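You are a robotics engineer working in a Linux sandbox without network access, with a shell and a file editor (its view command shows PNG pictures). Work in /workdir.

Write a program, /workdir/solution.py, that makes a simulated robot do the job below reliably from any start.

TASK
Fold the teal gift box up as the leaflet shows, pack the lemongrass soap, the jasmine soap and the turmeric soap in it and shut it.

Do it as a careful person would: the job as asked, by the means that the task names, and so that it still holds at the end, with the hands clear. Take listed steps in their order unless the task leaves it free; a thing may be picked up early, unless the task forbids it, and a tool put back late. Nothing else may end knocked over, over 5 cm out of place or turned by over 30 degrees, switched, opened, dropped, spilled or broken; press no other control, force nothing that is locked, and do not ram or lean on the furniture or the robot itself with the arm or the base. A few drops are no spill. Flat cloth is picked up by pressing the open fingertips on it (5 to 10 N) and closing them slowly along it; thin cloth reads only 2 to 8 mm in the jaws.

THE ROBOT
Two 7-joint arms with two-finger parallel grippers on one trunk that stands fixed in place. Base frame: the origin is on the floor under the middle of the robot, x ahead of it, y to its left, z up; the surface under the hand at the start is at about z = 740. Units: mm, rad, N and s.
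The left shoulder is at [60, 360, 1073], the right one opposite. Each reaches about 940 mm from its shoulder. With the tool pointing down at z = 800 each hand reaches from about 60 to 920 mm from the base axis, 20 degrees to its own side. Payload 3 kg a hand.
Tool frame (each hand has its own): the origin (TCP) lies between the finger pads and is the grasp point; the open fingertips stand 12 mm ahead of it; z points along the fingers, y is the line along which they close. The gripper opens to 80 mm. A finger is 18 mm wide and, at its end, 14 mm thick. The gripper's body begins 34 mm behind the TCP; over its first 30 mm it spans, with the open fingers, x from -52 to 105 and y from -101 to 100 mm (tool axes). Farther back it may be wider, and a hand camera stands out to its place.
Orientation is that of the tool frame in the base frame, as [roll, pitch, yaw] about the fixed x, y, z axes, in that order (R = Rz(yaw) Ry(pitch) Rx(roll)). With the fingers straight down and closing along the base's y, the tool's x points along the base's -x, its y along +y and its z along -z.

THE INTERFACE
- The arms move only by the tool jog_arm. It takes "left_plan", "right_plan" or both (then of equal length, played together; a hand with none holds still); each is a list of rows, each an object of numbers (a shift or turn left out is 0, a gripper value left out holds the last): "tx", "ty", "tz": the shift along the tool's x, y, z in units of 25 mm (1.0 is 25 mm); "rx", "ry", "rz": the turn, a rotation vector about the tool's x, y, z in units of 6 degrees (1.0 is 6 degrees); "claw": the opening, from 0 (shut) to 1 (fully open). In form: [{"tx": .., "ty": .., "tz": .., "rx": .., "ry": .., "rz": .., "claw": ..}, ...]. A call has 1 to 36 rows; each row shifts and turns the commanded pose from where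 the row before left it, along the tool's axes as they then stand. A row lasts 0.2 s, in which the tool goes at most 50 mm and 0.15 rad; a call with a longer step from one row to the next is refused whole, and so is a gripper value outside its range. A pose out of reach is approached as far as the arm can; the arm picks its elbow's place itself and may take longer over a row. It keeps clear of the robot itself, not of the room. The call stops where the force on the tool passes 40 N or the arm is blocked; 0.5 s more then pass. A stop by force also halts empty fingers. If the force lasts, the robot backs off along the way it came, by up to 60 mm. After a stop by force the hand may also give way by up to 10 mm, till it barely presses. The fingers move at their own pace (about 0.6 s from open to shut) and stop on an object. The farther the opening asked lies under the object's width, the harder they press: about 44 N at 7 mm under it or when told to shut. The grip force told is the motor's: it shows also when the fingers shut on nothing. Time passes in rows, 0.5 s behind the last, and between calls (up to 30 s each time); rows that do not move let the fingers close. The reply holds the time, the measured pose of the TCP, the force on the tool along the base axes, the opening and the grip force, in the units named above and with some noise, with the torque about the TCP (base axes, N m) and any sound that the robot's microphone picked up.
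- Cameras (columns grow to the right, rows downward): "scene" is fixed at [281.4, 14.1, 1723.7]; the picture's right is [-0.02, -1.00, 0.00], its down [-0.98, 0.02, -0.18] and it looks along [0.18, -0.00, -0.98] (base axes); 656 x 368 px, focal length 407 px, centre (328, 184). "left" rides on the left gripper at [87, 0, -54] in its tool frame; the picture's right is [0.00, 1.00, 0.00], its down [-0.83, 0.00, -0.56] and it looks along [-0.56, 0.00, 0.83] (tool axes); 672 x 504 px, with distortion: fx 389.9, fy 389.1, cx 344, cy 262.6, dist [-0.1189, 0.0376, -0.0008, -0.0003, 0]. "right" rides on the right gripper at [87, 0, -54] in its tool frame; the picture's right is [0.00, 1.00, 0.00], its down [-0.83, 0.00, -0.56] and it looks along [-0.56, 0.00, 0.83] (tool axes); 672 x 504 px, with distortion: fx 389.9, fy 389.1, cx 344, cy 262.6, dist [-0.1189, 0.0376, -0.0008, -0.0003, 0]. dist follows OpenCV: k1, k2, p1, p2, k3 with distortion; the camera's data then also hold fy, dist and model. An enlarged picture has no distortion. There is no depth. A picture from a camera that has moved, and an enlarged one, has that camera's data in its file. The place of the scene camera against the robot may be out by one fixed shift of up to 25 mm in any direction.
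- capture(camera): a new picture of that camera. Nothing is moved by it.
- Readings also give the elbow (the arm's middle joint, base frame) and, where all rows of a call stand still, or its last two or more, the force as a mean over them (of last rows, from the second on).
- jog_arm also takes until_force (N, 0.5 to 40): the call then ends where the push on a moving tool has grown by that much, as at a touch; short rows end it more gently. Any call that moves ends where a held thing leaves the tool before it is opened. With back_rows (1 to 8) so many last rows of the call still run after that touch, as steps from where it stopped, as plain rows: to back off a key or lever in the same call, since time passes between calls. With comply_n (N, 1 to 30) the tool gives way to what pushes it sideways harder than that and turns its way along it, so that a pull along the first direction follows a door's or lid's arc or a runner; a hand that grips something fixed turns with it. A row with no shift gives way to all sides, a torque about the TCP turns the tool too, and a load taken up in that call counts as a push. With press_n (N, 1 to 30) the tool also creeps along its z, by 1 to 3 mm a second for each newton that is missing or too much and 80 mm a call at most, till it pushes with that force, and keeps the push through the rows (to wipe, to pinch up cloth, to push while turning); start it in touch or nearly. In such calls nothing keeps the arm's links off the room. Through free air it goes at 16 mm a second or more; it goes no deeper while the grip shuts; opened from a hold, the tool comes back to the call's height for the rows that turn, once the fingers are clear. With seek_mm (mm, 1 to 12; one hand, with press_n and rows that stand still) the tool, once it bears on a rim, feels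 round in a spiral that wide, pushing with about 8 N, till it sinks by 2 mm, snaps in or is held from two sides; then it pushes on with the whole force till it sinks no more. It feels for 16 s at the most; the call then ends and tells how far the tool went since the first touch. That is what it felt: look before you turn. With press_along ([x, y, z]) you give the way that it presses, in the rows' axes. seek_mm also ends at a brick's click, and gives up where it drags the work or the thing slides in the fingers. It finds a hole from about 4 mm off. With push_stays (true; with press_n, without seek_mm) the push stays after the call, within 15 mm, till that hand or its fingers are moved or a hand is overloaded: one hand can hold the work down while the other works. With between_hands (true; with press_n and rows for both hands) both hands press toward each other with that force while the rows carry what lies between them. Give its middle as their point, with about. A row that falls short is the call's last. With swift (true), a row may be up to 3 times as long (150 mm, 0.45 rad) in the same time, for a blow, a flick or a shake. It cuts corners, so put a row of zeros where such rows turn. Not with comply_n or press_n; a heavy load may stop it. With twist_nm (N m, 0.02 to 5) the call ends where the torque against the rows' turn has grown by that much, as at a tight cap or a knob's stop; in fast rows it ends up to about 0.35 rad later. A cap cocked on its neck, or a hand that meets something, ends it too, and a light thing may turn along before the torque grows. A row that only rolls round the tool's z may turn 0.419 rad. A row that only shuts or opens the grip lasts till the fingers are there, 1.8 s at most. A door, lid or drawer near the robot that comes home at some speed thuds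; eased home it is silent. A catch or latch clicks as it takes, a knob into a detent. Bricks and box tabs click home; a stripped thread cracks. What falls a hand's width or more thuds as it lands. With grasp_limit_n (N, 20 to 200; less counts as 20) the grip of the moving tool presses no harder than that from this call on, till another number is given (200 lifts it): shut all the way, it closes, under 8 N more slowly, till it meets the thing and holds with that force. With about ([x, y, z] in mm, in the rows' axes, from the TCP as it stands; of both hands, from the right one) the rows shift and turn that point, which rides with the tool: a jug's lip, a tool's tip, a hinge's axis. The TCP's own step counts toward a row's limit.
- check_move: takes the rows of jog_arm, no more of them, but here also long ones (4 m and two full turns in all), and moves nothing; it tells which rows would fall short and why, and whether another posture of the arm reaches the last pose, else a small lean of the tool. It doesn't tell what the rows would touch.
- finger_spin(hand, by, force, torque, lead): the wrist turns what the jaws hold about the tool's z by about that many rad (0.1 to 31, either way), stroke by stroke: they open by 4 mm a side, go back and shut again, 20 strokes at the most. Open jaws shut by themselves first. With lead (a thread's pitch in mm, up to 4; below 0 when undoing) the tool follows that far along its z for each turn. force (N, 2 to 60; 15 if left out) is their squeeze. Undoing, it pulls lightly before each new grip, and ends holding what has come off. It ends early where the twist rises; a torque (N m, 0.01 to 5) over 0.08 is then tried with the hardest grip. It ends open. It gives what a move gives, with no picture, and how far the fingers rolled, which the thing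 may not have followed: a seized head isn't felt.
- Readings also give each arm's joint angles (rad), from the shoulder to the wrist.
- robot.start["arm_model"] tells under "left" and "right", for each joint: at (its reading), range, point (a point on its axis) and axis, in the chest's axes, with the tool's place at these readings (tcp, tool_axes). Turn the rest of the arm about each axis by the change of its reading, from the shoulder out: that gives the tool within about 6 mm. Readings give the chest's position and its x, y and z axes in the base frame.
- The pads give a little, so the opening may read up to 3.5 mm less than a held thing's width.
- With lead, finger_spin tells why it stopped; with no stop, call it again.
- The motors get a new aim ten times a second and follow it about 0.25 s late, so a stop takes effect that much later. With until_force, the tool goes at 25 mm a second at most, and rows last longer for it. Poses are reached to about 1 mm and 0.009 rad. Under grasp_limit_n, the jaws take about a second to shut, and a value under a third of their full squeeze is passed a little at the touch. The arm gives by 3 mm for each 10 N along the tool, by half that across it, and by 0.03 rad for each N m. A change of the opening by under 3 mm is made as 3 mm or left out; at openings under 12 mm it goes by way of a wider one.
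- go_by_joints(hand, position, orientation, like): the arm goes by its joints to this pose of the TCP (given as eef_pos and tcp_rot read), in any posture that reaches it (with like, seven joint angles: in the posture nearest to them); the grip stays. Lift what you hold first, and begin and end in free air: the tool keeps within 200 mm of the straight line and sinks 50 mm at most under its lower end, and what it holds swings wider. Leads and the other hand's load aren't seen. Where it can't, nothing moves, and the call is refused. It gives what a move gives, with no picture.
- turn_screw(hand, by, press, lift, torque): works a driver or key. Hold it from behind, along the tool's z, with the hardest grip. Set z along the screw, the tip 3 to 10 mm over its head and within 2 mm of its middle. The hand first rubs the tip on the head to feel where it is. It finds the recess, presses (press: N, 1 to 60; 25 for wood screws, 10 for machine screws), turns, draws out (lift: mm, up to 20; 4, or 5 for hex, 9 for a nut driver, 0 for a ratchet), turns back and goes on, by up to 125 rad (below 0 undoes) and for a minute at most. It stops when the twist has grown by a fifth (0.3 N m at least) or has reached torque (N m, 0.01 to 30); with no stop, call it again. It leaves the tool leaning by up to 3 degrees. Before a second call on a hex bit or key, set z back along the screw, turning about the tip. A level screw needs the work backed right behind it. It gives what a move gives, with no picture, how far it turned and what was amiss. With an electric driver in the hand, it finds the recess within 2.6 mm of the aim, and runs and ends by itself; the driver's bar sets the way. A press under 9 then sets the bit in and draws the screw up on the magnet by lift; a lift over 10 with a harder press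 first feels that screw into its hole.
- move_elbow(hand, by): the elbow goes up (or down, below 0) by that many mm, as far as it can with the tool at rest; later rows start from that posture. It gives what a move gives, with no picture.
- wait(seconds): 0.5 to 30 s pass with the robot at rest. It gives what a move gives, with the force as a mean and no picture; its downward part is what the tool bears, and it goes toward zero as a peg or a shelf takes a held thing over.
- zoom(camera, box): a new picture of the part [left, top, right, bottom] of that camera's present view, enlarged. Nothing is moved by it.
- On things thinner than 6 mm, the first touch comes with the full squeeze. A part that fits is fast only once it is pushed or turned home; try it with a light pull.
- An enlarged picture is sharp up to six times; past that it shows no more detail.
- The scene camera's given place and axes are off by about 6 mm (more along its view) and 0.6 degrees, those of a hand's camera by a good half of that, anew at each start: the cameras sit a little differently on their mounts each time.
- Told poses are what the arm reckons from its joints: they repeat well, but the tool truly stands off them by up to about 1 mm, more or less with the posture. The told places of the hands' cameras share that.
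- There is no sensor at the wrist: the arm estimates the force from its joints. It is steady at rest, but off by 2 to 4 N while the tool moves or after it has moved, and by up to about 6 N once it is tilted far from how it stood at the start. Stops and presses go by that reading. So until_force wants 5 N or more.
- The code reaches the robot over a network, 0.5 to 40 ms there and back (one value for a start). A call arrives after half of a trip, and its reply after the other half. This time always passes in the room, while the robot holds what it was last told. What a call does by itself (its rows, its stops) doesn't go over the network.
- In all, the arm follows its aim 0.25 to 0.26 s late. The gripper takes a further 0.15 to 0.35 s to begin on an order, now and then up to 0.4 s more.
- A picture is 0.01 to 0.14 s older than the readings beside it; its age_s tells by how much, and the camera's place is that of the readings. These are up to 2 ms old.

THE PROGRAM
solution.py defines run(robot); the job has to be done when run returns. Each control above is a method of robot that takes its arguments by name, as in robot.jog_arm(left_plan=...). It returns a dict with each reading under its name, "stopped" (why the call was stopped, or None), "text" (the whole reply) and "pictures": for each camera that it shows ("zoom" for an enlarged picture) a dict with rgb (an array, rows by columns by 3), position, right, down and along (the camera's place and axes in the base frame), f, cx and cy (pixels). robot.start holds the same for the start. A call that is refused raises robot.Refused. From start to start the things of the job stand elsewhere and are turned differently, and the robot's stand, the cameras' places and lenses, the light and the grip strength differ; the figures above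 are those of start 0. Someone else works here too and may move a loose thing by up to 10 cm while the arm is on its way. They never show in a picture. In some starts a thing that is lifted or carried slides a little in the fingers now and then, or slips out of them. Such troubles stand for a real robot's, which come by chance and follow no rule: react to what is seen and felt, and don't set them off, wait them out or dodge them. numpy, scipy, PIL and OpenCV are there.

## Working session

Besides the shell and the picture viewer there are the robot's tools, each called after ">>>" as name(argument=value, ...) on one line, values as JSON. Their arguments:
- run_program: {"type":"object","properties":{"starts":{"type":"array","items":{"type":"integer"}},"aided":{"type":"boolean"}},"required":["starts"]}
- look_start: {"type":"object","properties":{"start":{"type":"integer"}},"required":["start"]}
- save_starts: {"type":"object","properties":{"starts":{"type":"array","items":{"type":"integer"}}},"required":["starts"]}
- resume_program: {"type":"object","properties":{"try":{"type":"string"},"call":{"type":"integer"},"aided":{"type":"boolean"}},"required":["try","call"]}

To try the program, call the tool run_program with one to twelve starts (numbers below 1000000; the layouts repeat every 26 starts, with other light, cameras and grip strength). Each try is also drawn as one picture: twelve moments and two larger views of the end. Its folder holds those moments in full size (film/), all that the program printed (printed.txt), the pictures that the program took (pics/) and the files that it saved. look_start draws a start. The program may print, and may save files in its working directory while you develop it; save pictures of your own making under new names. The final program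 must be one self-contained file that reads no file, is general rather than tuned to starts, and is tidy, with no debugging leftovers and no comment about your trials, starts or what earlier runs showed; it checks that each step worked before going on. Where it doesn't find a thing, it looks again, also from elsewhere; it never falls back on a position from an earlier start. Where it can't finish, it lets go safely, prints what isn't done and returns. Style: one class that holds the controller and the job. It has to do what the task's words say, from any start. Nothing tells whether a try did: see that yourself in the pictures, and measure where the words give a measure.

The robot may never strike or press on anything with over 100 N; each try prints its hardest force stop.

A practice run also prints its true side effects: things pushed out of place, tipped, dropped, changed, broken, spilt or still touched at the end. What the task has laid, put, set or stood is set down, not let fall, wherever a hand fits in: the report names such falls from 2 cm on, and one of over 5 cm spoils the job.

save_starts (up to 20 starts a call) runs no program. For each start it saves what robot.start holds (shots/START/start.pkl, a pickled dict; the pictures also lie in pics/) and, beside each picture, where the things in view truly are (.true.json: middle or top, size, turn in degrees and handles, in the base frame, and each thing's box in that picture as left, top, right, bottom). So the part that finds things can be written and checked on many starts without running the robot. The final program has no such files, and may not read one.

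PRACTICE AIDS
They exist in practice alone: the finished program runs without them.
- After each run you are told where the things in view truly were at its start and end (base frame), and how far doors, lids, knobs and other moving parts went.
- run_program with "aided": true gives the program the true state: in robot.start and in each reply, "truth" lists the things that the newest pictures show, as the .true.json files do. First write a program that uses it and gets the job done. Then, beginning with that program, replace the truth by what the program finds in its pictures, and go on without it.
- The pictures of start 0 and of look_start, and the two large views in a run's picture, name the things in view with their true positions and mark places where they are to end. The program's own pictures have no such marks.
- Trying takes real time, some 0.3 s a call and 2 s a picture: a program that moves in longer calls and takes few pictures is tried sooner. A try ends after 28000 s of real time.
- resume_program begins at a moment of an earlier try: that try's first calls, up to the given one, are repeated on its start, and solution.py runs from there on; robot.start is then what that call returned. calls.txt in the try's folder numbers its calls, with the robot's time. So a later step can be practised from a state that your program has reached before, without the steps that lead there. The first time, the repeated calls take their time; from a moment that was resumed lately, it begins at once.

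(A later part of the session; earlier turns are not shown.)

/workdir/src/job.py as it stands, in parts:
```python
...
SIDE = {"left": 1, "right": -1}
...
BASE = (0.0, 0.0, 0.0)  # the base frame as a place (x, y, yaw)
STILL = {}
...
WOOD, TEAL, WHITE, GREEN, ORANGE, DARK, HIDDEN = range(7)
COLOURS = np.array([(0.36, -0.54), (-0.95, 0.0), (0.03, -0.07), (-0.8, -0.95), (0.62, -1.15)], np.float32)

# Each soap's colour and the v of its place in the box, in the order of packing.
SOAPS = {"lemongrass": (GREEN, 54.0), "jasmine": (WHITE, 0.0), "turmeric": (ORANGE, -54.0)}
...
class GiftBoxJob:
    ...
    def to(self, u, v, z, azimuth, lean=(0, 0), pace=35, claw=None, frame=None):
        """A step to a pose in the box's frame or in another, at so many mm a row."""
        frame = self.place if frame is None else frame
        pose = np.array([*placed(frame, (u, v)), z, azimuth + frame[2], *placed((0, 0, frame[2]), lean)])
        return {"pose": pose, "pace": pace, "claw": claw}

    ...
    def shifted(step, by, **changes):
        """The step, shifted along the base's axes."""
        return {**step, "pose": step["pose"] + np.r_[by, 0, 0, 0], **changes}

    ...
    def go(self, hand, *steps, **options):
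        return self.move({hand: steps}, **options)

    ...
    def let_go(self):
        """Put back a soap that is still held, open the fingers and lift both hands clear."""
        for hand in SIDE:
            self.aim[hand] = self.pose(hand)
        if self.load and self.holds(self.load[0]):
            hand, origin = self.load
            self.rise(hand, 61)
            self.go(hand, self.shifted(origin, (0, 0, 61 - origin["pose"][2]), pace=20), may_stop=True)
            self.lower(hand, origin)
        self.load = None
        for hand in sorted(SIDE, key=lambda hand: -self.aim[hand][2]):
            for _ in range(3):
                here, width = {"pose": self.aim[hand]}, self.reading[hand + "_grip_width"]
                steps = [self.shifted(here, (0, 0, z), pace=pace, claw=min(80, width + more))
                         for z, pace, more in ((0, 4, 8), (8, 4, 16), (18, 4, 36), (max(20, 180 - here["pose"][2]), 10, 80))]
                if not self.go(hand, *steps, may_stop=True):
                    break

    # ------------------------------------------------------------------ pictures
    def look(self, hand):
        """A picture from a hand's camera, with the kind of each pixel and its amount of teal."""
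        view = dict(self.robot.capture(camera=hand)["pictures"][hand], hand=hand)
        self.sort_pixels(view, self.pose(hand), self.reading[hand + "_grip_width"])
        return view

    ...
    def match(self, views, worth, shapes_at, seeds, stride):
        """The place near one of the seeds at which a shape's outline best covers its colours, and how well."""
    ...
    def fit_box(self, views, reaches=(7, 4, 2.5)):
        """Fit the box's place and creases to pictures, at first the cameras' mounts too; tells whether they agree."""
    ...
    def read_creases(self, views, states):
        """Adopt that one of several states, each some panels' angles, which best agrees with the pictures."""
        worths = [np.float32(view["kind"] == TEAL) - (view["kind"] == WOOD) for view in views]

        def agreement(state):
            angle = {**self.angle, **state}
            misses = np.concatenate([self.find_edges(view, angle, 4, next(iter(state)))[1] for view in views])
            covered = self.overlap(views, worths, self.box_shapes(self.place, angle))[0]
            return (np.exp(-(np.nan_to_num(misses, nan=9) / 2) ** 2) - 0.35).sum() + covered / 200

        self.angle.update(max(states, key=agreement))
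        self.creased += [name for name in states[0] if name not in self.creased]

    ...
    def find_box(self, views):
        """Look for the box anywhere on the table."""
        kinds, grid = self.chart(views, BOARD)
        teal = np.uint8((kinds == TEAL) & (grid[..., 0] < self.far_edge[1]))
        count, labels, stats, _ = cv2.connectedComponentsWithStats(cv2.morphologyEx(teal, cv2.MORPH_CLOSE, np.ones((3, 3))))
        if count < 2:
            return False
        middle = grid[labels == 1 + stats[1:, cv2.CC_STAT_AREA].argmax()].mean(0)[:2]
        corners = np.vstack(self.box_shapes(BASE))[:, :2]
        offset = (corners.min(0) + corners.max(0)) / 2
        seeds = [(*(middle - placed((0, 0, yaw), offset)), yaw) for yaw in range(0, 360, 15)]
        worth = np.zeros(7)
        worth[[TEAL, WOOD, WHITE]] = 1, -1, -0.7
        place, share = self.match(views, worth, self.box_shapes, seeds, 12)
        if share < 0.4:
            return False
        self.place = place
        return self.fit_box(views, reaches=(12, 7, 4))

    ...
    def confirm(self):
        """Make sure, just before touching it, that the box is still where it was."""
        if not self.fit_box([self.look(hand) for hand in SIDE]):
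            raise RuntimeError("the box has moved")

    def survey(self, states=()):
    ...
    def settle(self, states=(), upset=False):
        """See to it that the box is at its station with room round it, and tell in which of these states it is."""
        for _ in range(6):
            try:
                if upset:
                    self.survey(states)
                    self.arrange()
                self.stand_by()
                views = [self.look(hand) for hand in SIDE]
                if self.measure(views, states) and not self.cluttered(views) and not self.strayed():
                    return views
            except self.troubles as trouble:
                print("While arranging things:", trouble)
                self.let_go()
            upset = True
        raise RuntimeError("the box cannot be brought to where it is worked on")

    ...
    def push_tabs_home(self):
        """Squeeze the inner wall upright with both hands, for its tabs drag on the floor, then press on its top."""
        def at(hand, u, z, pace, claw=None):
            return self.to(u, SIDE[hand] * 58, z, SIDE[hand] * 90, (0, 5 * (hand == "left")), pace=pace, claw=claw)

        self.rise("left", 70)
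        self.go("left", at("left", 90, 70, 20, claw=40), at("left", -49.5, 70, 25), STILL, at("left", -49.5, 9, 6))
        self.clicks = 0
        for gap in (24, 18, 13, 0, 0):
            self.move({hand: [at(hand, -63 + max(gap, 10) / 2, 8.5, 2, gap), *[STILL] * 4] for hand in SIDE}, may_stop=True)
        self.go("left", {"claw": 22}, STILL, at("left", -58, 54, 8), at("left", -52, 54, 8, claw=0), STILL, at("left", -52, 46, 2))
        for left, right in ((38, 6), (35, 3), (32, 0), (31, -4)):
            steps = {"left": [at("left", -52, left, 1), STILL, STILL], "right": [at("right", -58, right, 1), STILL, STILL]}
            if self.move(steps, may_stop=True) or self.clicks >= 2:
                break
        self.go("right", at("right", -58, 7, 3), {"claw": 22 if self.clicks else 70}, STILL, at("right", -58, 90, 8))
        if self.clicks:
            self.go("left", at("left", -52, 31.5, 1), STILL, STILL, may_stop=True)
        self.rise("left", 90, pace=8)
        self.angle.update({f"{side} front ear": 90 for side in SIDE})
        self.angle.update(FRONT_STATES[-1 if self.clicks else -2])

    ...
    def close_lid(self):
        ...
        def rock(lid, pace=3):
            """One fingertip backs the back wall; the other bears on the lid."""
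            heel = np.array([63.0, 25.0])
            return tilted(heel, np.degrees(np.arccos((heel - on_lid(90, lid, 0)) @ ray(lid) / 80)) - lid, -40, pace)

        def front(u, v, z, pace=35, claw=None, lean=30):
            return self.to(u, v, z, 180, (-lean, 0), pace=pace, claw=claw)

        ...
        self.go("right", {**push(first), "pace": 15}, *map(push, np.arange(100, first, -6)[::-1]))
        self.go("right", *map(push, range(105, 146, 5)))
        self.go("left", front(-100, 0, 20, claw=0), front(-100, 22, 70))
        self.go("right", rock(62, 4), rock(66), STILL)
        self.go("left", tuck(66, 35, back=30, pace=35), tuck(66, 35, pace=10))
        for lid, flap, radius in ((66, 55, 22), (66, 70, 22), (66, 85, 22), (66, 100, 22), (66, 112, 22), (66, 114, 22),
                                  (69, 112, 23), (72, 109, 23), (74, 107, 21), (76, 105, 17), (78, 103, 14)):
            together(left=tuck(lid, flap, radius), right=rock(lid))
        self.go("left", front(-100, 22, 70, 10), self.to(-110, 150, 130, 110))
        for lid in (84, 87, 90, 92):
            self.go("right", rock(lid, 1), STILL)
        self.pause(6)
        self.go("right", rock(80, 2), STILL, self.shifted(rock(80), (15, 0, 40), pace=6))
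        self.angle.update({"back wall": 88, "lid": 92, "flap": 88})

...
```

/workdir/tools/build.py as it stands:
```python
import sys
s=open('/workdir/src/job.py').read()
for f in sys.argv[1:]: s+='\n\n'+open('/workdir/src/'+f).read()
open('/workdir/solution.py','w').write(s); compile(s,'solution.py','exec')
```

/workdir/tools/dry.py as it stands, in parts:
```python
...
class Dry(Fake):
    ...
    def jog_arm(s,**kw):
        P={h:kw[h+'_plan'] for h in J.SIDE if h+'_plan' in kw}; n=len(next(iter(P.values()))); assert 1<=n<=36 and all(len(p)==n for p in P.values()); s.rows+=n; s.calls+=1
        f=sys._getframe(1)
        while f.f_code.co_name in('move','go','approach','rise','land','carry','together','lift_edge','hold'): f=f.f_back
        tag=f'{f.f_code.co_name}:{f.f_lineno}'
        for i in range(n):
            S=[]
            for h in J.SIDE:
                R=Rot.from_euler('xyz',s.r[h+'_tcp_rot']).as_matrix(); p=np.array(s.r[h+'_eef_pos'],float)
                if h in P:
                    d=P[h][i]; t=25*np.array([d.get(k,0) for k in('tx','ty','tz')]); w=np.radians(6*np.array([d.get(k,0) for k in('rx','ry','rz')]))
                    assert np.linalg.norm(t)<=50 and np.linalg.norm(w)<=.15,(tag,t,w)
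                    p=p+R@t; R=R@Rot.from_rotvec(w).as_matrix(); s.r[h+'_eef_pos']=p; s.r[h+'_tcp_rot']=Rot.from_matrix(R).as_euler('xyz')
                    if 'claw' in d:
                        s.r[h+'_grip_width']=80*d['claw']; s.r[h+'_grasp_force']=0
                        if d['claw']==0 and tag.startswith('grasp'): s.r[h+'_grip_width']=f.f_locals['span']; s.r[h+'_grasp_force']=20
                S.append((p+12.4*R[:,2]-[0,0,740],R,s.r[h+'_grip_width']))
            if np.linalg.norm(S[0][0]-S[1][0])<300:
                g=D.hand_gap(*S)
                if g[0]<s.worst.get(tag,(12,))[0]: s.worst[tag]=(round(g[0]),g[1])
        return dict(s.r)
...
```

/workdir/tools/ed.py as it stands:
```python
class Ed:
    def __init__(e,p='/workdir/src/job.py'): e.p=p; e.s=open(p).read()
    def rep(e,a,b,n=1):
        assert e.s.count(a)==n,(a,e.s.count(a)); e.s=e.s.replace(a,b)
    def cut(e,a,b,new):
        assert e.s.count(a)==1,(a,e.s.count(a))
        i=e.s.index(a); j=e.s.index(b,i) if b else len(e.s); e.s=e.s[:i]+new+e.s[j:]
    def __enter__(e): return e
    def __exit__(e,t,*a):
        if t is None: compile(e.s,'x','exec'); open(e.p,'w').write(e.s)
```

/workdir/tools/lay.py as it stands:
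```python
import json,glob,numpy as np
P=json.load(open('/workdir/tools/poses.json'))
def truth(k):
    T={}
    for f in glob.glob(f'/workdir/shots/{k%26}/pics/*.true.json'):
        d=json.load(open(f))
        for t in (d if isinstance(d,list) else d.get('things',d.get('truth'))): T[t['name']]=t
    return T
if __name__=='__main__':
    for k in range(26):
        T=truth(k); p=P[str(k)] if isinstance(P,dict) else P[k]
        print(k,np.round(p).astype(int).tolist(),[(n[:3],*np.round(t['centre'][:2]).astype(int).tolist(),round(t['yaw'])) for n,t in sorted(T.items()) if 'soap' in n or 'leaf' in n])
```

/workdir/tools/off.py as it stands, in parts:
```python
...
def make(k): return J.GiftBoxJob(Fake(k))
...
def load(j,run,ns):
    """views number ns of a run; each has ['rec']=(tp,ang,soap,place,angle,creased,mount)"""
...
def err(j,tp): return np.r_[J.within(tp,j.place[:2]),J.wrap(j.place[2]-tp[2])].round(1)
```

```bash
cd /workdir; ./py - <<'E'
from ed import Ed
with Ed() as e:
    e.rep("""        self.go("left", front(-100, 22, 70, 10), self.to(-110, 150, 130, 110))
""","""        self.go("left", front(-100, 22, 70, 10))
""")
    e.rep("""        self.go("right", rock(80, 2), STILL, self.shifted(rock(80), (15, 0, 40), pace=6))
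""","""        self.go("right", rock(80, 2), STILL, self.shifted(rock(80), (15, 0, 40), pace=6), self.to(50, -100, 180, -90))
        self.go("left", front(-85, 22, 110, lean=12), self.to(30, 125, 175, 90, claw=80))
""")
    e.rep("""                if not self.go(hand, *steps, may_stop=True):
                    break
""","""                stop = self.go(hand, *steps, may_stop=True)
                if not stop:
                    break
                if "reach" in stop:     # too near the robot's own body
                    x, y, z, azimuth = self.aim[hand][:4]
                    self.go(hand, self.to(x + 40, y, z + 15, azimuth, pace=10, frame=BASE), may_stop=True)
""")
    e.rep("""        if not self.fit_box([self.look(hand) for hand in SIDE]):
            raise RuntimeError("the box has moved")
""","""        views = [self.look(hand) for hand in SIDE]
        if not self.fit_box(views):
            place, share = self.match(views, BOX_WORTH, self.box_shapes, [self.place], 8)
            if share < 0.5 or (np.abs(place - self.place) > (5, 5, 3)).any():
                raise RuntimeError("the box has moved")
""")
    e.rep("""        worth = np.zeros(7)
        worth[[TEAL, WOOD, WHITE]] = 1, -1, -0.7
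        place, share = self.match(views, worth, self.box_shapes, seeds, 12)
""","""        place, share = self.match(views, BOX_WORTH, self.box_shapes, seeds, 12)
""")
    e.rep("""        worths = [np.float32(view["kind"] == TEAL) - (view["kind"] == WOOD) for view in views]
""","""        worths = [BOX_WORTH[view["kind"]] for view in views]
""")
    e.rep("""(0.62, -1.15)], np.float32)
""","""(0.62, -1.15)], np.float32)
BOX_WORTH = np.float32([-1, 1, 0, 0, 0, 0, 0])     # how far each kind speaks for the box being there
""")
E
cat > /tmp/s11.py <<'E'
import off,sys,re,numpy as np,pickle,job as J
from multiprocessing import Pool
def one(c):
    run,ns,tag=c; j=off.make(int(run.split('start')[1])); j.calibrated=True
    rec=pickle.load(open(f'/workdir/runs/{run}/views/{ns[-1]}.pkl','rb'))[3:]
    j.mount=rec[6]; j.place=rec[3]; j.angle=dict(rec[4]); j.creased=list(rec[5]); j.split=rec[7]
    V=off.load(j,run,ns); e0=off.err(j,rec[0]); p,s=j.match(V,J.BOX_WORTH,j.box_shapes,[j.place],8)
    o=f'{run} {ns} {tag} e0 {e0} d {(p-j.place).round(1)} {s:.2f} |'; base=j.place.copy(); rng=np.random.default_rng(ns[0])
    for d in ((12,0,0),(0,12,0),(0,-25,0),(-60,50,0)):
        j.place=base+d; ok=j.fit_box(V); 
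        if ok: o+=f' fit{np.abs(j.place-base).max():.0f}'
        else:
            p,s=j.match(V,J.BOX_WORTH,j.box_shapes,[j.place],8); o+=' moved' if s<.5 or (np.abs(p-j.place)>(5,5,3)).any() else ' MISSED'
        j.angle=dict(rec[4]); j.split=rec[7]
    return o
C=[]
for run in ('068_start7','068_start22'):
    L=open(f'/workdir/runs/{run}/log.txt').read().split('\n')
    for a,b in zip(L,L[1:]):
        m=re.match(r'   fit (\[\d+, \d+\])',b)
        if m and re.search(r'<(hold|close_lid|place_soap|drag_box)',a): C.append((run,eval(m.group(1)),a.split()[2].split('<')[1]))
with Pool(2) as p: print('\n'.join(p.map(one,C)))
E
time ./py /tmp/s11.py
```

```text
068_start7 [179, 180] hold:917 e0 [-0.6 -1.1  0. ] d [-0.1  0.5  0. ] 0.95 | fit0 fit0 moved moved
068_start7 [197, 198] hold:917 e0 [-0.3 -0.9 -0.1] d [-0.5  0.2  0.2] 0.89 | fit1 fit1 moved moved
068_start7 [215, 216] hold:917 e0 [-0.6 -1.2  0.1] d [ 0.1  0.3 -0.3] 0.72 | fit0 fit0 moved moved
068_start7 [229, 230] hold:917 e0 [-0.5 -1.7  0.1] d [-0.   0.2 -0.2] 0.73 | fit0 fit0 moved moved
068_start7 [246, 247] hold:917 e0 [-0.7 -1.6  0.1] d [-0.3 -0.2  0. ] 0.79 | fit1 fit1 moved moved
068_start7 [260, 261] hold:917 e0 [-0.2 -1.5  0.1] d [-1.2  0.   0. ] 0.79 | fit1 fit1 moved moved
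068_start7 [277, 278] hold:917 e0 [-0.6 -0.8  0.1] d [ 0.2 -0.7  0.1] 0.84 | fit1 fit0 moved moved
068_start7 [318, 319] drag_box:869 e0 [ 0.9 -0.9  0. ] d [-0.5 -1.   0.3] 0.73 | fit0 fit0 moved moved
068_start7 [338, 339] hold:917 e0 [ 0.2 -1.5  0.1] d [-0.5  2.1 -0.5] 0.80 | fit0 fit0 moved moved
068_start7 [356, 357] hold:917 e0 [ 0.6 -1.3 -0. ] d [ 0.3 -0.1  0. ] 0.74 | fit0 fit0 moved moved
068_start7 [374, 375] hold:917 e0 [ 0.7 -1.4  0.1] d [0.1 0.4 0.2] 0.75 | fit0 fit1 moved moved
068_start7 [392, 393] hold:917 e0 [ 0.4 -1.4 -0.1] d [-0.4  1.   0.3] 0.68 | moved moved moved moved
068_start7 [418, 419] place_soap:1103 e0 [-0.4 -0.2 -0.1] d [-1.8 -0.8 -1.1] 0.37 | moved fit10 moved moved
068_start7 [448, 449] place_soap:1103 e0 [-0.4 -0.8 -0.1] d [-3.  -0.  -0.7] 0.28 | moved fit2 moved moved
068_start7 [478, 479] place_soap:1103 e0 [-0.5 -0.4  0.1] d [-2.   2.9  0.2] 0.22 | fit1 fit2 moved moved
068_start7 [548, 549] close_lid:1161 e0 [-0.4 -0.6 -0.1] d [-1.5  0.9 -0.7] 0.46 | moved moved moved moved
068_start7 [577, 578] close_lid:1161 e0 [-0.8 -0.5 -0.2] d [-1.   0.4 -0.1] 0.48 | moved moved fit18 moved
068_start22 [131, 132] hold:917 e0 [1.2 0.1 0. ] d [-0.8  0.2 -0.1] 0.95 | fit1 fit1 moved moved
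068_start22 [149, 150] hold:917 e0 [ 0.9  0.6 -0.1] d [ 0.1 -0.2  0.3] 0.90 | fit0 fit0 moved moved
068_start22 [167, 168] hold:917 e0 [1.5 0.4 0.1] d [-0.5 -0.4 -0.3] 0.80 | fit0 fit0 moved moved
068_start22 [181, 182] hold:917 e0 [ 1.5 -0.   0. ] d [-0.3 -0.  -0.3] 0.81 | fit0 fit0 moved moved
068_start22 [198, 199] hold:917 e0 [ 1.4 -0.1  0. ] d [ 0.1 -0.8  0.2] 0.82 | fit0 fit0 moved moved
068_start22 [212, 213] hold:917 e0 [ 1.3 -0.1 -0.1] d [ 0.4 -0.9  0.1] 0.82 | fit0 fit0 moved moved
068_start22 [229, 230] hold:917 e0 [1.1 0.2 0. ] d [ 0.8 -1.8  0.2] 0.86 | fit1 fit1 moved moved
068_start22 [261, 262] hold:917 e0 [ 1.1 -0.1  0.1] d [ 0.4 -1.2  0.2] 0.87 | fit1 fit0 moved moved
068_start22 [307, 308] drag_box:869 e0 [ 0.2 -1.2  0. ] d [-1.4  0.3  0.4] 0.80 | fit1 fit1 moved moved
068_start22 [327, 328] hold:917 e0 [1.7 0.  0.1] d [-1.2  1.4 -0.4] 0.85 | fit1 fit1 moved moved
068_start22 [345, 346] hold:917 e0 [ 1.7 -0.2  0. ] d [ 0.2 -0.8  0.1] 0.78 | fit1 fit1 moved moved
068_start22 [363, 364] hold:917 e0 [ 1.9 -0.2  0.1] d [ 0.5 -1.5  0.2] 0.76 | fit0 fit0 moved moved
068_start22 [381, 382] hold:917 e0 [ 2.  -0.   0.1] d [0.9 1.1 0.2] 0.74 | fit1 fit4 moved moved
068_start22 [407, 408] place_soap:1103 e0 [1.3 0.1 0.3] d [ -5.3 -11.5  -0.2] 0.31 | fit9 moved moved moved
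068_start22 [437, 438] place_soap:1103 e0 [ 1.1 -0.4  0.1] d [ -5.5 -11.4   0.3] 0.24 | moved fit2 moved moved
068_start22 [467, 468] place_soap:1103 e0 [ 0.7 -0.1  0.1] d [-3.3  3.   0.7] 0.23 | fit0 fit1 moved moved
068_start22 [490, 491] close_lid:1161 e0 [ 0.7 -0.1  0.1] d [-0.4  0.3 -0.2] 0.48 | fit2 moved moved moved
068_start22 [554, 555] close_lid:1161 e0 [ 0.9  0.1 -0.1] d [2.1 0.8 0.1] 0.75 | fit2 fit3 moved moved
real	0m38.176s
user	1m7.079s
sys	0m0.481s
```

```bash
cd /workdir; sed -i 's/BOX_WORTH = np.float32(\[-1, 1, 0, 0, 0, 0, 0\])    /BOX_WORTH = np.float32([-1, 1, -0.5, 0, 0, 0, 0]) /; s/if share < 0.5 or (np.abs(place - self.place)/if share < 0.25 or (np.abs(place - self.place)/' src/job.py; sed -i 's/s<.5/s<.25/' /tmp/s11.py; ./py /tmp/s11.py | grep -v "hold:\|drag"; ./py /tmp/s11.py | grep -c MISSED; sed -i 's/j.mount=rec\[6\]; j.place=rec\[3\]; j.angle=dict(rec\[4\]); j.creased=list(rec\[5\]); $/j.mount=rec[6]; j.place=rec[3]; j.angle=dict(rec[4]); j.creased=list(rec[5])/' tools/fittest.py; ./py tools/fittest.py 068_start7 068_start11 068_start22 067_start6 | cut -c1-170;  for a in "5 190" "24 400"; do timeout 200 ./py tools/dry.py $a 2>&1 | tail -2 | cut -c1-400; done
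```

```text
068_start7 [418, 419] place_soap:1103 e0 [-0.4 -0.2 -0.1] d [-2.2 -7.4 -0.1] 0.32 | moved fit10 moved moved
068_start7 [448, 449] place_soap:1103 e0 [-0.4 -0.8 -0.1] d [ -5.8 -24.1   3.4] 0.18 | moved fit2 moved moved
068_start7 [478, 479] place_soap:1103 e0 [-0.5 -0.4  0.1] d [-3.5  7.8 -0.5] 0.08 | fit1 fit2 moved moved
068_start7 [548, 549] close_lid:1161 e0 [-0.4 -0.6 -0.1] d [-1.7  0.9 -0.3] 0.41 | moved moved moved moved
068_start7 [577, 578] close_lid:1161 e0 [-0.8 -0.5 -0.2] d [-1.3  0.6 -0.2] 0.43 | moved moved fit18 moved
068_start22 [407, 408] place_soap:1103 e0 [1.3 0.1 0.3] d [ -4.7 -12.3   0.3] 0.27 | fit9 moved moved moved
068_start22 [437, 438] place_soap:1103 e0 [ 1.1 -0.4  0.1] d [ -7.7 -30.9   3.3] 0.14 | moved fit2 moved moved
068_start22 [467, 468] place_soap:1103 e0 [ 0.7 -0.1  0.1] d [-3.5  9.9 -1. ] 0.09 | fit0 fit1 moved moved
068_start22 [490, 491] close_lid:1161 e0 [ 0.7 -0.1  0.1] d [-0.5  0.4 -0.2] 0.43 | fit2 moved moved moved
068_start22 [554, 555] close_lid:1161 e0 [ 0.9  0.1 -0.1] d [2.  0.8 0.1] 0.72 | fit2 fit3 moved moved
0
068_start7 [548, 549] 15 False  0.18 [(7, 38), (115, 133)] [-0.4 -0.6 -0.1] [-0.4 -0.6 -0.1] 
068_start7 [556, 557, 559, 560] 15 True  0.95 [(81, 84), (392, 412)] [-0.4 -0.6 -0.2] [-0.6 -0.7  0.1] BW40/47 LID8/-2 FL54/53 <<<
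068_start7 [569, 570] 15 True  0.82 [(97, 118), (320, 325)] [-1.3 -0.6  0.1] [-0.7 -0.5 -0.2] BW40/47 LID8/-2 FL54/53 <<<
068_start11 [249, 250] 5 True  0.94 [(284, 293), (168, 179)] [-0.7  0.3 -0. ] [ 0.2 -0.6  0.2] RBE102/86 <<<
068_start22 [177, 178] 3 True  0.87 [(297, 342), (154, 176)] [ 1.4  0.6 -0.2] [ 1.6 -0.1 -0. ] LBE102/86 <<<
068_start22 [257, 258] 7 False  0.33 [(226, 265), (100, 302)] [ 0.8 -1.1  0.2] [ 0.8 -1.1  0.2] FW14/4 WT0/21 IW0/-1 <<<
068_start22 [392, 393] 11 True  0.80 [(112, 140), (323, 379)] [1.7 0.6 0.2] [ 5.4 -0.3 -0. ] BW45/43
068_start22 [407, 408] 12 True  0.64 [(53, 83), (113, 115)] [1.3 0.1 0.3] [-0.2 -1.   0.1] 
068_start22 [437, 438] 13 True  0.66 [(44, 67), (89, 93)] [ 1.1 -0.4  0.1] [ 0.6 -1.  -0.2] 
068_start22 [534, 535, 537, 538] 15 False  0.24 [(86, 357), (186, 318)] [3.1 1.9 1.9] [3.1 1.9 1.9] BW88/85 LID80/83 FL54/90 <<<
068_start22 [547, 548] 15 True  0.73 [(150, 152), (128, 176)] [-1.2 -0.8 -0. ] [ 0.8  0.1 -0.2] BW88/85 LID80/83 FL54/90 <<<
148 share pct [0.18 0.78 0.9  0.95] err rms [1.04 0.79 0.2 ]
The box is folded, packed and shut.
3209 332 {'fold_up:972': (4, 'bump/body'), 'fold_up:974': (4, 'body/bump'), 'fold_ear:993': (8, 'body/bump'), 'close_lid:1177': (8, 'body/bump'), 'close_lid:1178': (8, 'bump/body')}
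The box is folded, packed and shut.
3032 310 {'fold_up:972': (4, 'bump/body'), 'fold_up:974': (4, 'body/bump'), 'fold_ear:993': (8, 'body/bump'), 'close_lid:1177': (8, 'body/bump'), 'close_lid:1178': (8, 'bump/body')}
```

```bash
cd /workdir; awk '/=== 7/{p=1} /=== 8/{p=0} p' runs/068_start22/log.txt | cut -c1-215 | grep -v "stand_b\|approach" | head -50;  awk '/=== 11/{p=1} /=== 12/{p=0} p' runs/068_start22/log.txt | cut -c1-200 | grep -v "stand_b\|approach"
```

```text
=== 7 lock the front wall (call 226)
   fit [229, 230] True [(204, 207), (127, 144)] [424.3 -1.5 1.5] err[1.7 -0.3 0.0] sp[1.2 0.1] LBE94/86 RFE85/86
231 502s land:235<hold:919 L[99.6 28.4 3.7]a91 F[-6 4 22] w80/0 s45y413 err[1.7 -0.2 0.1] 
234 510s land:235<lift_edge:934 R[-166.8 -57.9 0.8]a-89 F[0 1 3] w0/24 s35y374 err[1.7 -0.1 0.1] 
235 512s lift_edge:937<fold_front:1011 R[-161.1 -58.1 0.8]a-89 F[-12 -1 5] w0/24 s35y376 err[0.7 -0.0 0.1] 
236 517s lift_edge:945<fold_front:1011 R[-120.7 -58.5 65.1]a-89 F[-1 1 1] w0/24 s35y413 err[-1.1 0.1 -0.1] FW4 WT6
237 521s fold_front:1012<lock_front:1082 R[-182.2 -57.6 7.0]a-89 F[-1 1 1] w30/0 s33y362 err[-1.1 0.1 -0.1] 
238 525s fold_front:1014<lock_front:1082 R[-120.9 -57.5 62.2]a-89 F[-2 2 1] w30/0 s32y400 err[-2.1 0.4 -0.3] FW6 WT21
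239 528s fold_front:1015<lock_front:1082 R[-66.4 -57.6 54.2]a-89 F[-2 0 0] w30/0 s34y407 err[-1.8 0.4 -0.3] 
240 534s fold_front:1016<lock_front:1082 R[-49.7 -57.9 5.7]a-89 F[-1 1 1] w30/0 s36y393 err[-1.7 0.4 -0.3] 
241 536s rise:218<push_tabs_home:1024 L[99.6 28.5 70.6]a91 F[-2 2 0] w80/0 s45y430 err[-0.3 0.4 -0.4] 
242 540s push_tabs_home:1025<fold_front:1017 L[-49.7 57.8 10.0]a91 F[-1 1 2] w40/0 s38y411 err[-0.4 0.3 -0.3] 
243 542s push_tabs_home:1028<fold_front:1017 L[-51.3 58.3 9.0]a91 F[0 0 2] w24/0 s38y410 R[-51.3 -57.9 8.0]a-89 F[-1 0 1] w24/0 s35y394 err[-0.4 0.3 -0.3] 
244 544s push_tabs_home:1028<fold_front:1017 L[-54.3 58.4 9.3]a91 F[-1 1 0] w18/0 s38y412 R[-53.4 -57.9 8.4]a-89 F[-1 2 -0] w18/0 s36y396 err[-0.4 0.3 -0.3] 
245 546s push_tabs_home:1028<fold_front:1017 L[-56.8 58.3 9.4]a91 F[-1 0 1] w13/0 s38y412 R[-56.2 -57.7 8.5]a-89 F[-0 2 0] w13/0 s36y396 err[-0.4 0.3 -0.3] 
246 547s push_tabs_home:1028<fold_front:1017 L[-58.0 58.8 9.5]a91 F[-2 2 1] w3/31 s38y412 R[-58.1 -58.1 8.6]a-89 F[-1 1 1] w3/31 s36y395 err[0.8 0.1 -0.6] RFE91 LFE90
247 548s push_tabs_home:1028<fold_front:1017 L[-58.0 58.8 9.5]a91 F[-2 2 1] w3/31 s38y412 R[-58.2 -58.1 8.6]a-89 F[-1 1 1] w3/31 s36y395 err[0.8 0.1 -0.6] 
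248 552s push_tabs_home:1029<fold_front:1017 L[-52.1 57.9 46.7]a92 F[-2 1 3] w0/24 s37y420 err[0.6 -0.4 -0.3] LFE85
249 555s push_tabs_home:1032<fold_front:1017 L[-52.7 57.9 39.3]a91 F[-1 -1 3] w0/24 s38y421 R[-58.1 -57.9 8.2]a-89 F[-1 2 6] w3/31 s36y394 err[0.2 -0.4 -0.3] 
250 556s push_tabs_home:1032<fold_front:1017 L[-52.7 57.0 37.8]a91 F[-2 -3 7] w0/25 s38y420 R[-58.1 -57.3 6.6]a-89 F[-2 2 10] w3/31 s36y392 err[0.2 -0.4 -0.3] RS92 LS91
251 558s push_tabs_home:1032<fold_front:1017 L[-52.9 56.2 36.4]a91 F[-1 -2 12] w0/24 s38y419 R[-58.3 -57.0 5.7]a-88 F[-1 2 18] w3/31 s36y392 err[0.2 -0.4 -0.3] 
252 560s push_tabs_home:1032<fold_front:1017 L[-52.8 56.3 36.1]a91 F[0 -3 15] w0/24 s38y419 R[-58.2 -56.8 5.6]a-88 F[-3 -1 30] w3/31 s36y392 err[0.2 -0.4 -0.3] 
253 564s push_tabs_home:1034<fold_front:1017 R[-58.5 -58.5 90.1]a-88 F[-1 2 1] w70/0 s33y420 err[0.9 -0.1 0.1] RS90 LS92 RFE86 FW2
254 567s rise:218<push_tabs_home:1037 L[-53.1 58.6 91.1]a92 F[-0 1 -1] w0/24 s36y437 err[0.8 -1.1 0.1] LS88
   fit [257, 258] False [(226, 265), (100, 302)] [424.3 -1.5 1.5] err[0.8 -1.1 0.2] sp[1.2 0.1] LBE94/86 LFE90/84 RFE90/86
   read FW 14/3.5 WT 0/20.6 IW 0/-1.2
   fit [257, 258] True [(283, 288), (236, 252)] [424.6 -0.5 1.4] err[1.1 -0.1 0.1] sp[1.5 -0.3] LBE94/86 WT8/21 IW9/-1
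   fit [261, 262] True [(197, 205), (167, 172)] [424.9 -0.8 1.5] err[1.4 -0.4 0.1] sp[1.2 -0.1] WT9/21 IW11/-1
263 582s land:235<hold:919 L[99.7 28.7 3.9]a91 F[-5 5 20] w80/0 s46y416 err[1.3 -0.2 0.1] 
266 590s land:235<lift_edge:934 R[-167.4 -58.2 0.7]a-88 F[-1 2 7] w0/24 s31y359 err[1.2 -0.3 0.2] 
267 591s lift_edge:937<fold_front:1011 R[-160.9 -59.0 0.8]a-89 F[-10 -2 5] w0/24 s31y361 err[-0.4 -0.1 0.1] FW-0 WT25 IW2
268 596s lift_edge:945<fold_front:1011 R[-122.1 -58.6 65.2]a-88 F[-5 -0 0] w0/24 s31y399 err[-0.8 0.3 -0.3] t4 BW4 FW20 WT45 IW8
269 601s fold_front:1012<lock_front:1082 R[-182.7 -58.1 7.0]a-88 F[-1 0 0] w30/0 s29y347 err[-0.6 0.4 -0.1] BW-0 FW6 WT22 IW1
270 605s fold_front:1014<lock_front:1082 R[-122.4 -58.4 62.8]a-88 F[-5 2 1] w29/0 s27y384 err[-0.8 0.3 -0.3] t3 BW4 FW32 WT49 IW10
271 608s fold_front:1015<lock_front:1082 R[-65.9 -58.2 56.0]a-89 F[0 0 8] w30/1 s30y392 err[-0.6 0.5 -0.1] BW-0 LS87 RFE89 FW87 WT57
272 614s fold_front:1016<lock_front:1082 R[-48.7 -58.3 7.0]a-88 F[2 2 6] w30/1 s33y382 err[-0.6 0.6 -0.1] LS91 RFE91 FW91 WT98 IW50
273 615s rise:218<push_tabs_home:1024 L[99.5 28.8 71.3]a91 F[-1 1 -1] w80/0 s46y433 err[1.6 0.8 -0.0] LFE90
274 620s push_tabs_home:1025<fold_front:1017 L[-49.4 58.7 10.6]a92 F[-1 1 2] w40/0 s39y419 err[1.6 0.5 -0.0] 
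275 621s push_tabs_home:1028<fold_front:1017 L[-50.9 59.0 10.6]a92 F[-1 2 1] w24/0 s39y419 R[-52.0 -58.0 9.0]a-88 F[-2 1 2] w19/14 s32y381 err[-1.6 0.0 -0.1] t2 BW2 FW88 WT82 IW82 !! ['stopped in row 4 (right hand):
276 622s push_tabs_home:1028<fold_front:1017 L[-53.7 58.0 9.1]a92 F[1 1 3] w16/5 s39y416 R[-54.0 -57.7 8.9]a-89 F[-2 2 -0] w16/5 s32y381 err[-1.0 -0.6 -0.7] t1 WT76 IW94 !! ['stopped in row 4 (right hand): the held 
277 623s push_tabs_home:1028<fold_front:1017 L[-56.1 58.1 8.6]a92 F[-1 0 1] w10/4 s39y415 R[-56.6 -58.2 8.8]a-88 F[-1 2 1] w12/0 s32y380 err[-0.3 -0.0 -0.5] t1 WT71 IW107 !! ['stopped in row 4 (left hand): the held 
278 625s push_tabs_home:1028<fold_front:1017 L[-57.5 58.6 8.5]a92 F[1 2 0] w9/31 s39y415 R[-58.5 -57.8 8.0]a-88 F[-4 0 2] w9/31 s32y380 err[0.2 -1.1 -0.6] BW-0 LS89 FW90 WT72
279 626s push_tabs_home:1028<fold_front:1017 L[-57.5 58.6 8.5]a92 F[1 2 0] w9/31 s39y415 R[-58.5 -57.8 8.0]a-88 F[-4 1 1] w9/31 s32y380 err[0.2 -1.1 -0.6] 
280 630s push_tabs_home:1029<fold_front:1017 L[-52.0 57.6 46.0]a91 F[-2 -0 3] w0/23 s38y423 err[-1.3 -0.3 0.2] 
281 632s push_tabs_home:1032<fold_front:1017 L[-51.6 57.8 43.6]a91 F[-5 2 17] w0/23 s37y422 R[-57.8 -57.7 7.5]a-89 F[-1 1 6] w9/31 s32y380 err[-1.3 -0.1 0.2] 
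282 634s push_tabs_home:1032<fold_front:1017 L[-51.1 57.6 42.7]a91 F[-3 5 24] w0/23 s38y424 R[-57.7 -57.6 6.5]a-89 F[-1 -0 12] w9/30 s32y380 err[-1.5 -0.1 0.1] WT81 IW100 !! ['heard: click, click']
283 638s push_tabs_home:1034<fold_front:1017 R[-58.2 -57.9 89.1]a-89 F[-1 1 1] w22/0 s29y402 err[-1.3 -0.2 0.2] WT89 IW90
284 640s push_tabs_home:1036<fold_front:1017 L[-51.6 57.7 41.9]a91 F[-3 4 32] w0/23 s38y424 err[-1.3 -0.2 0.2] WT92 IW87
285 642s rise:218<push_tabs_home:1037 L[-51.9 58.3 89.7]a91 F[-2 0 -1] w0/22 s37y439 err[-0.9 -0.4 0.2] 
   fit [288, 289] True [(230, 233), (255, 259)] [427.1 -0.4 1.3] err[1.3 0.0 0.1] sp[1.0 -0.3] WT86/92 IW92/87
=== 11 fold the back wall (call 378)
   fit [381, 382] True [(111, 124), (154, 162)] [385.1 1.5 -1.3] err[1.8 1.0 -0.1] sp[2.1 0.1] WT80/91 IW92/88 FL47/50
383 861s land:235<hold:919 L[-71.0 55.3 2.7]a89 F[-5 1 20] w80/0 s32y385 err[1.4 1.0 0.1] 
386 869s fold_back:1060<crease:1070 R[150.9 -92.6 14.3]a-1 F[1 0 1] w3/31 s66y462 err[1.2 0.7 -0.3] RW90
387 874s fold_back:1061<crease:1070 R[45.5 -91.9 92.5]a-2 F[0 -4 13] w3/31 s41y386 err[2.2 1.2 0.3] RBE89 LID10 BW84
388 894s fold_back:1062<crease:1070 L[-71.0 55.1 2.7]a89 F[-5 3 20] w80/0 s32y384 R[44.8 -91.7 92.0]a-2 F[-1 -4 12] w3/31 s41y387 err[2.2 1.2 0.3] 
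389 898s fold_back:1063<crease:1070 R[74.5 -92.1 100.0]a-1 F[-1 1 2] w24/0 s46y478 err[1.6 1.0 0.1] RBE86 LID-0 BW43
   fit [392, 393] True [(112, 140), (323, 379)] [388.8 0.5 -1.5] err[5.4 -0.3 -0.0] sp[1.7 -0.6] RBE90/86 FW83/89 WT80/91 IW92/88 LW90/94 RW87/90 FL54/50
   read BW 45/43.3
   fit [392, 393] True [(277, 281), (238, 242)] [384.6 1.0 -1.5] err[1.2 -0.0 0.0] sp[1.7 0.0] WT79/91 IW92/88 BW43/43
```

```bash
cd /workdir; ./py - <<'E'
from ed import Ed
with Ed() as e:
    e.rep("""for hand in SIDE}, may_stop=True)
        self.go("left", {"claw": 22}""","""for hand in SIDE}, may_stop=True)
        if max(self.reading[hand + "_grip_width"] for hand in SIDE) < 5:
            raise RuntimeError("the front wall has slipped off the finger")
        self.go("left", {"claw": 22}""")
with Ed('tools/dry.py') as e:
    e.rep("                        if d['claw']==0 and tag.startswith('grasp')","                        if d['claw']==0 and tag.startswith('push_tabs'): s.r[h+'_grip_width']=9\n                        if d['claw']==0 and tag.startswith('grasp')")
E
timeout 200 ./py tools/dry.py 8 250 2>&1 | tail -2 | cut -c1-300; grep -h "push_tabs_home:10[0-9][0-9]<fold_front" runs/06[678]*/log.txt | grep -o "w[0-9]*/[23][0-9] s[^R]*R[^w]*w[0-9]*/[0-9]*" | sed -E 's/ s.*w/ w/' | sort | uniq -c; ./py tools/build.py t_log.py t_opt.py
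```

```text
The box is folded, packed and shut.
3303 341 {'fold_up:972': (4, 'bump/body'), 'fold_up:974': (4, 'body/bump'), 'fold_ear:993': (8, 'body/bump'), 'close_lid:1179': (8, 'body/bump'), 'close_lid:1180': (8, 'bump/body')}
      1 w0/21 w9/29
      2 w0/22 w10/30
      1 w0/22 w9/29
      1 w0/22 w9/30
      1 w0/22 w9/31
      3 w0/23 w9/30
      4 w0/23 w9/31
      3 w0/24 w3/31
      1 w0/25 w3/31
      3 w0/26 w9/35
      5 w0/27 w9/37
      1 w0/28 w9/36
      1 w0/28 w9/37
      1 w0/28 w9/38
      3 w0/33 w9/44
      2 w3/31 w3/31
      2 w9/29 w9/29
      4 w9/30 w9/30
      5 w9/31 w9/31
      1 w9/32 w9/31
      2 w9/35 w9/35
      6 w9/37 w9/37
```

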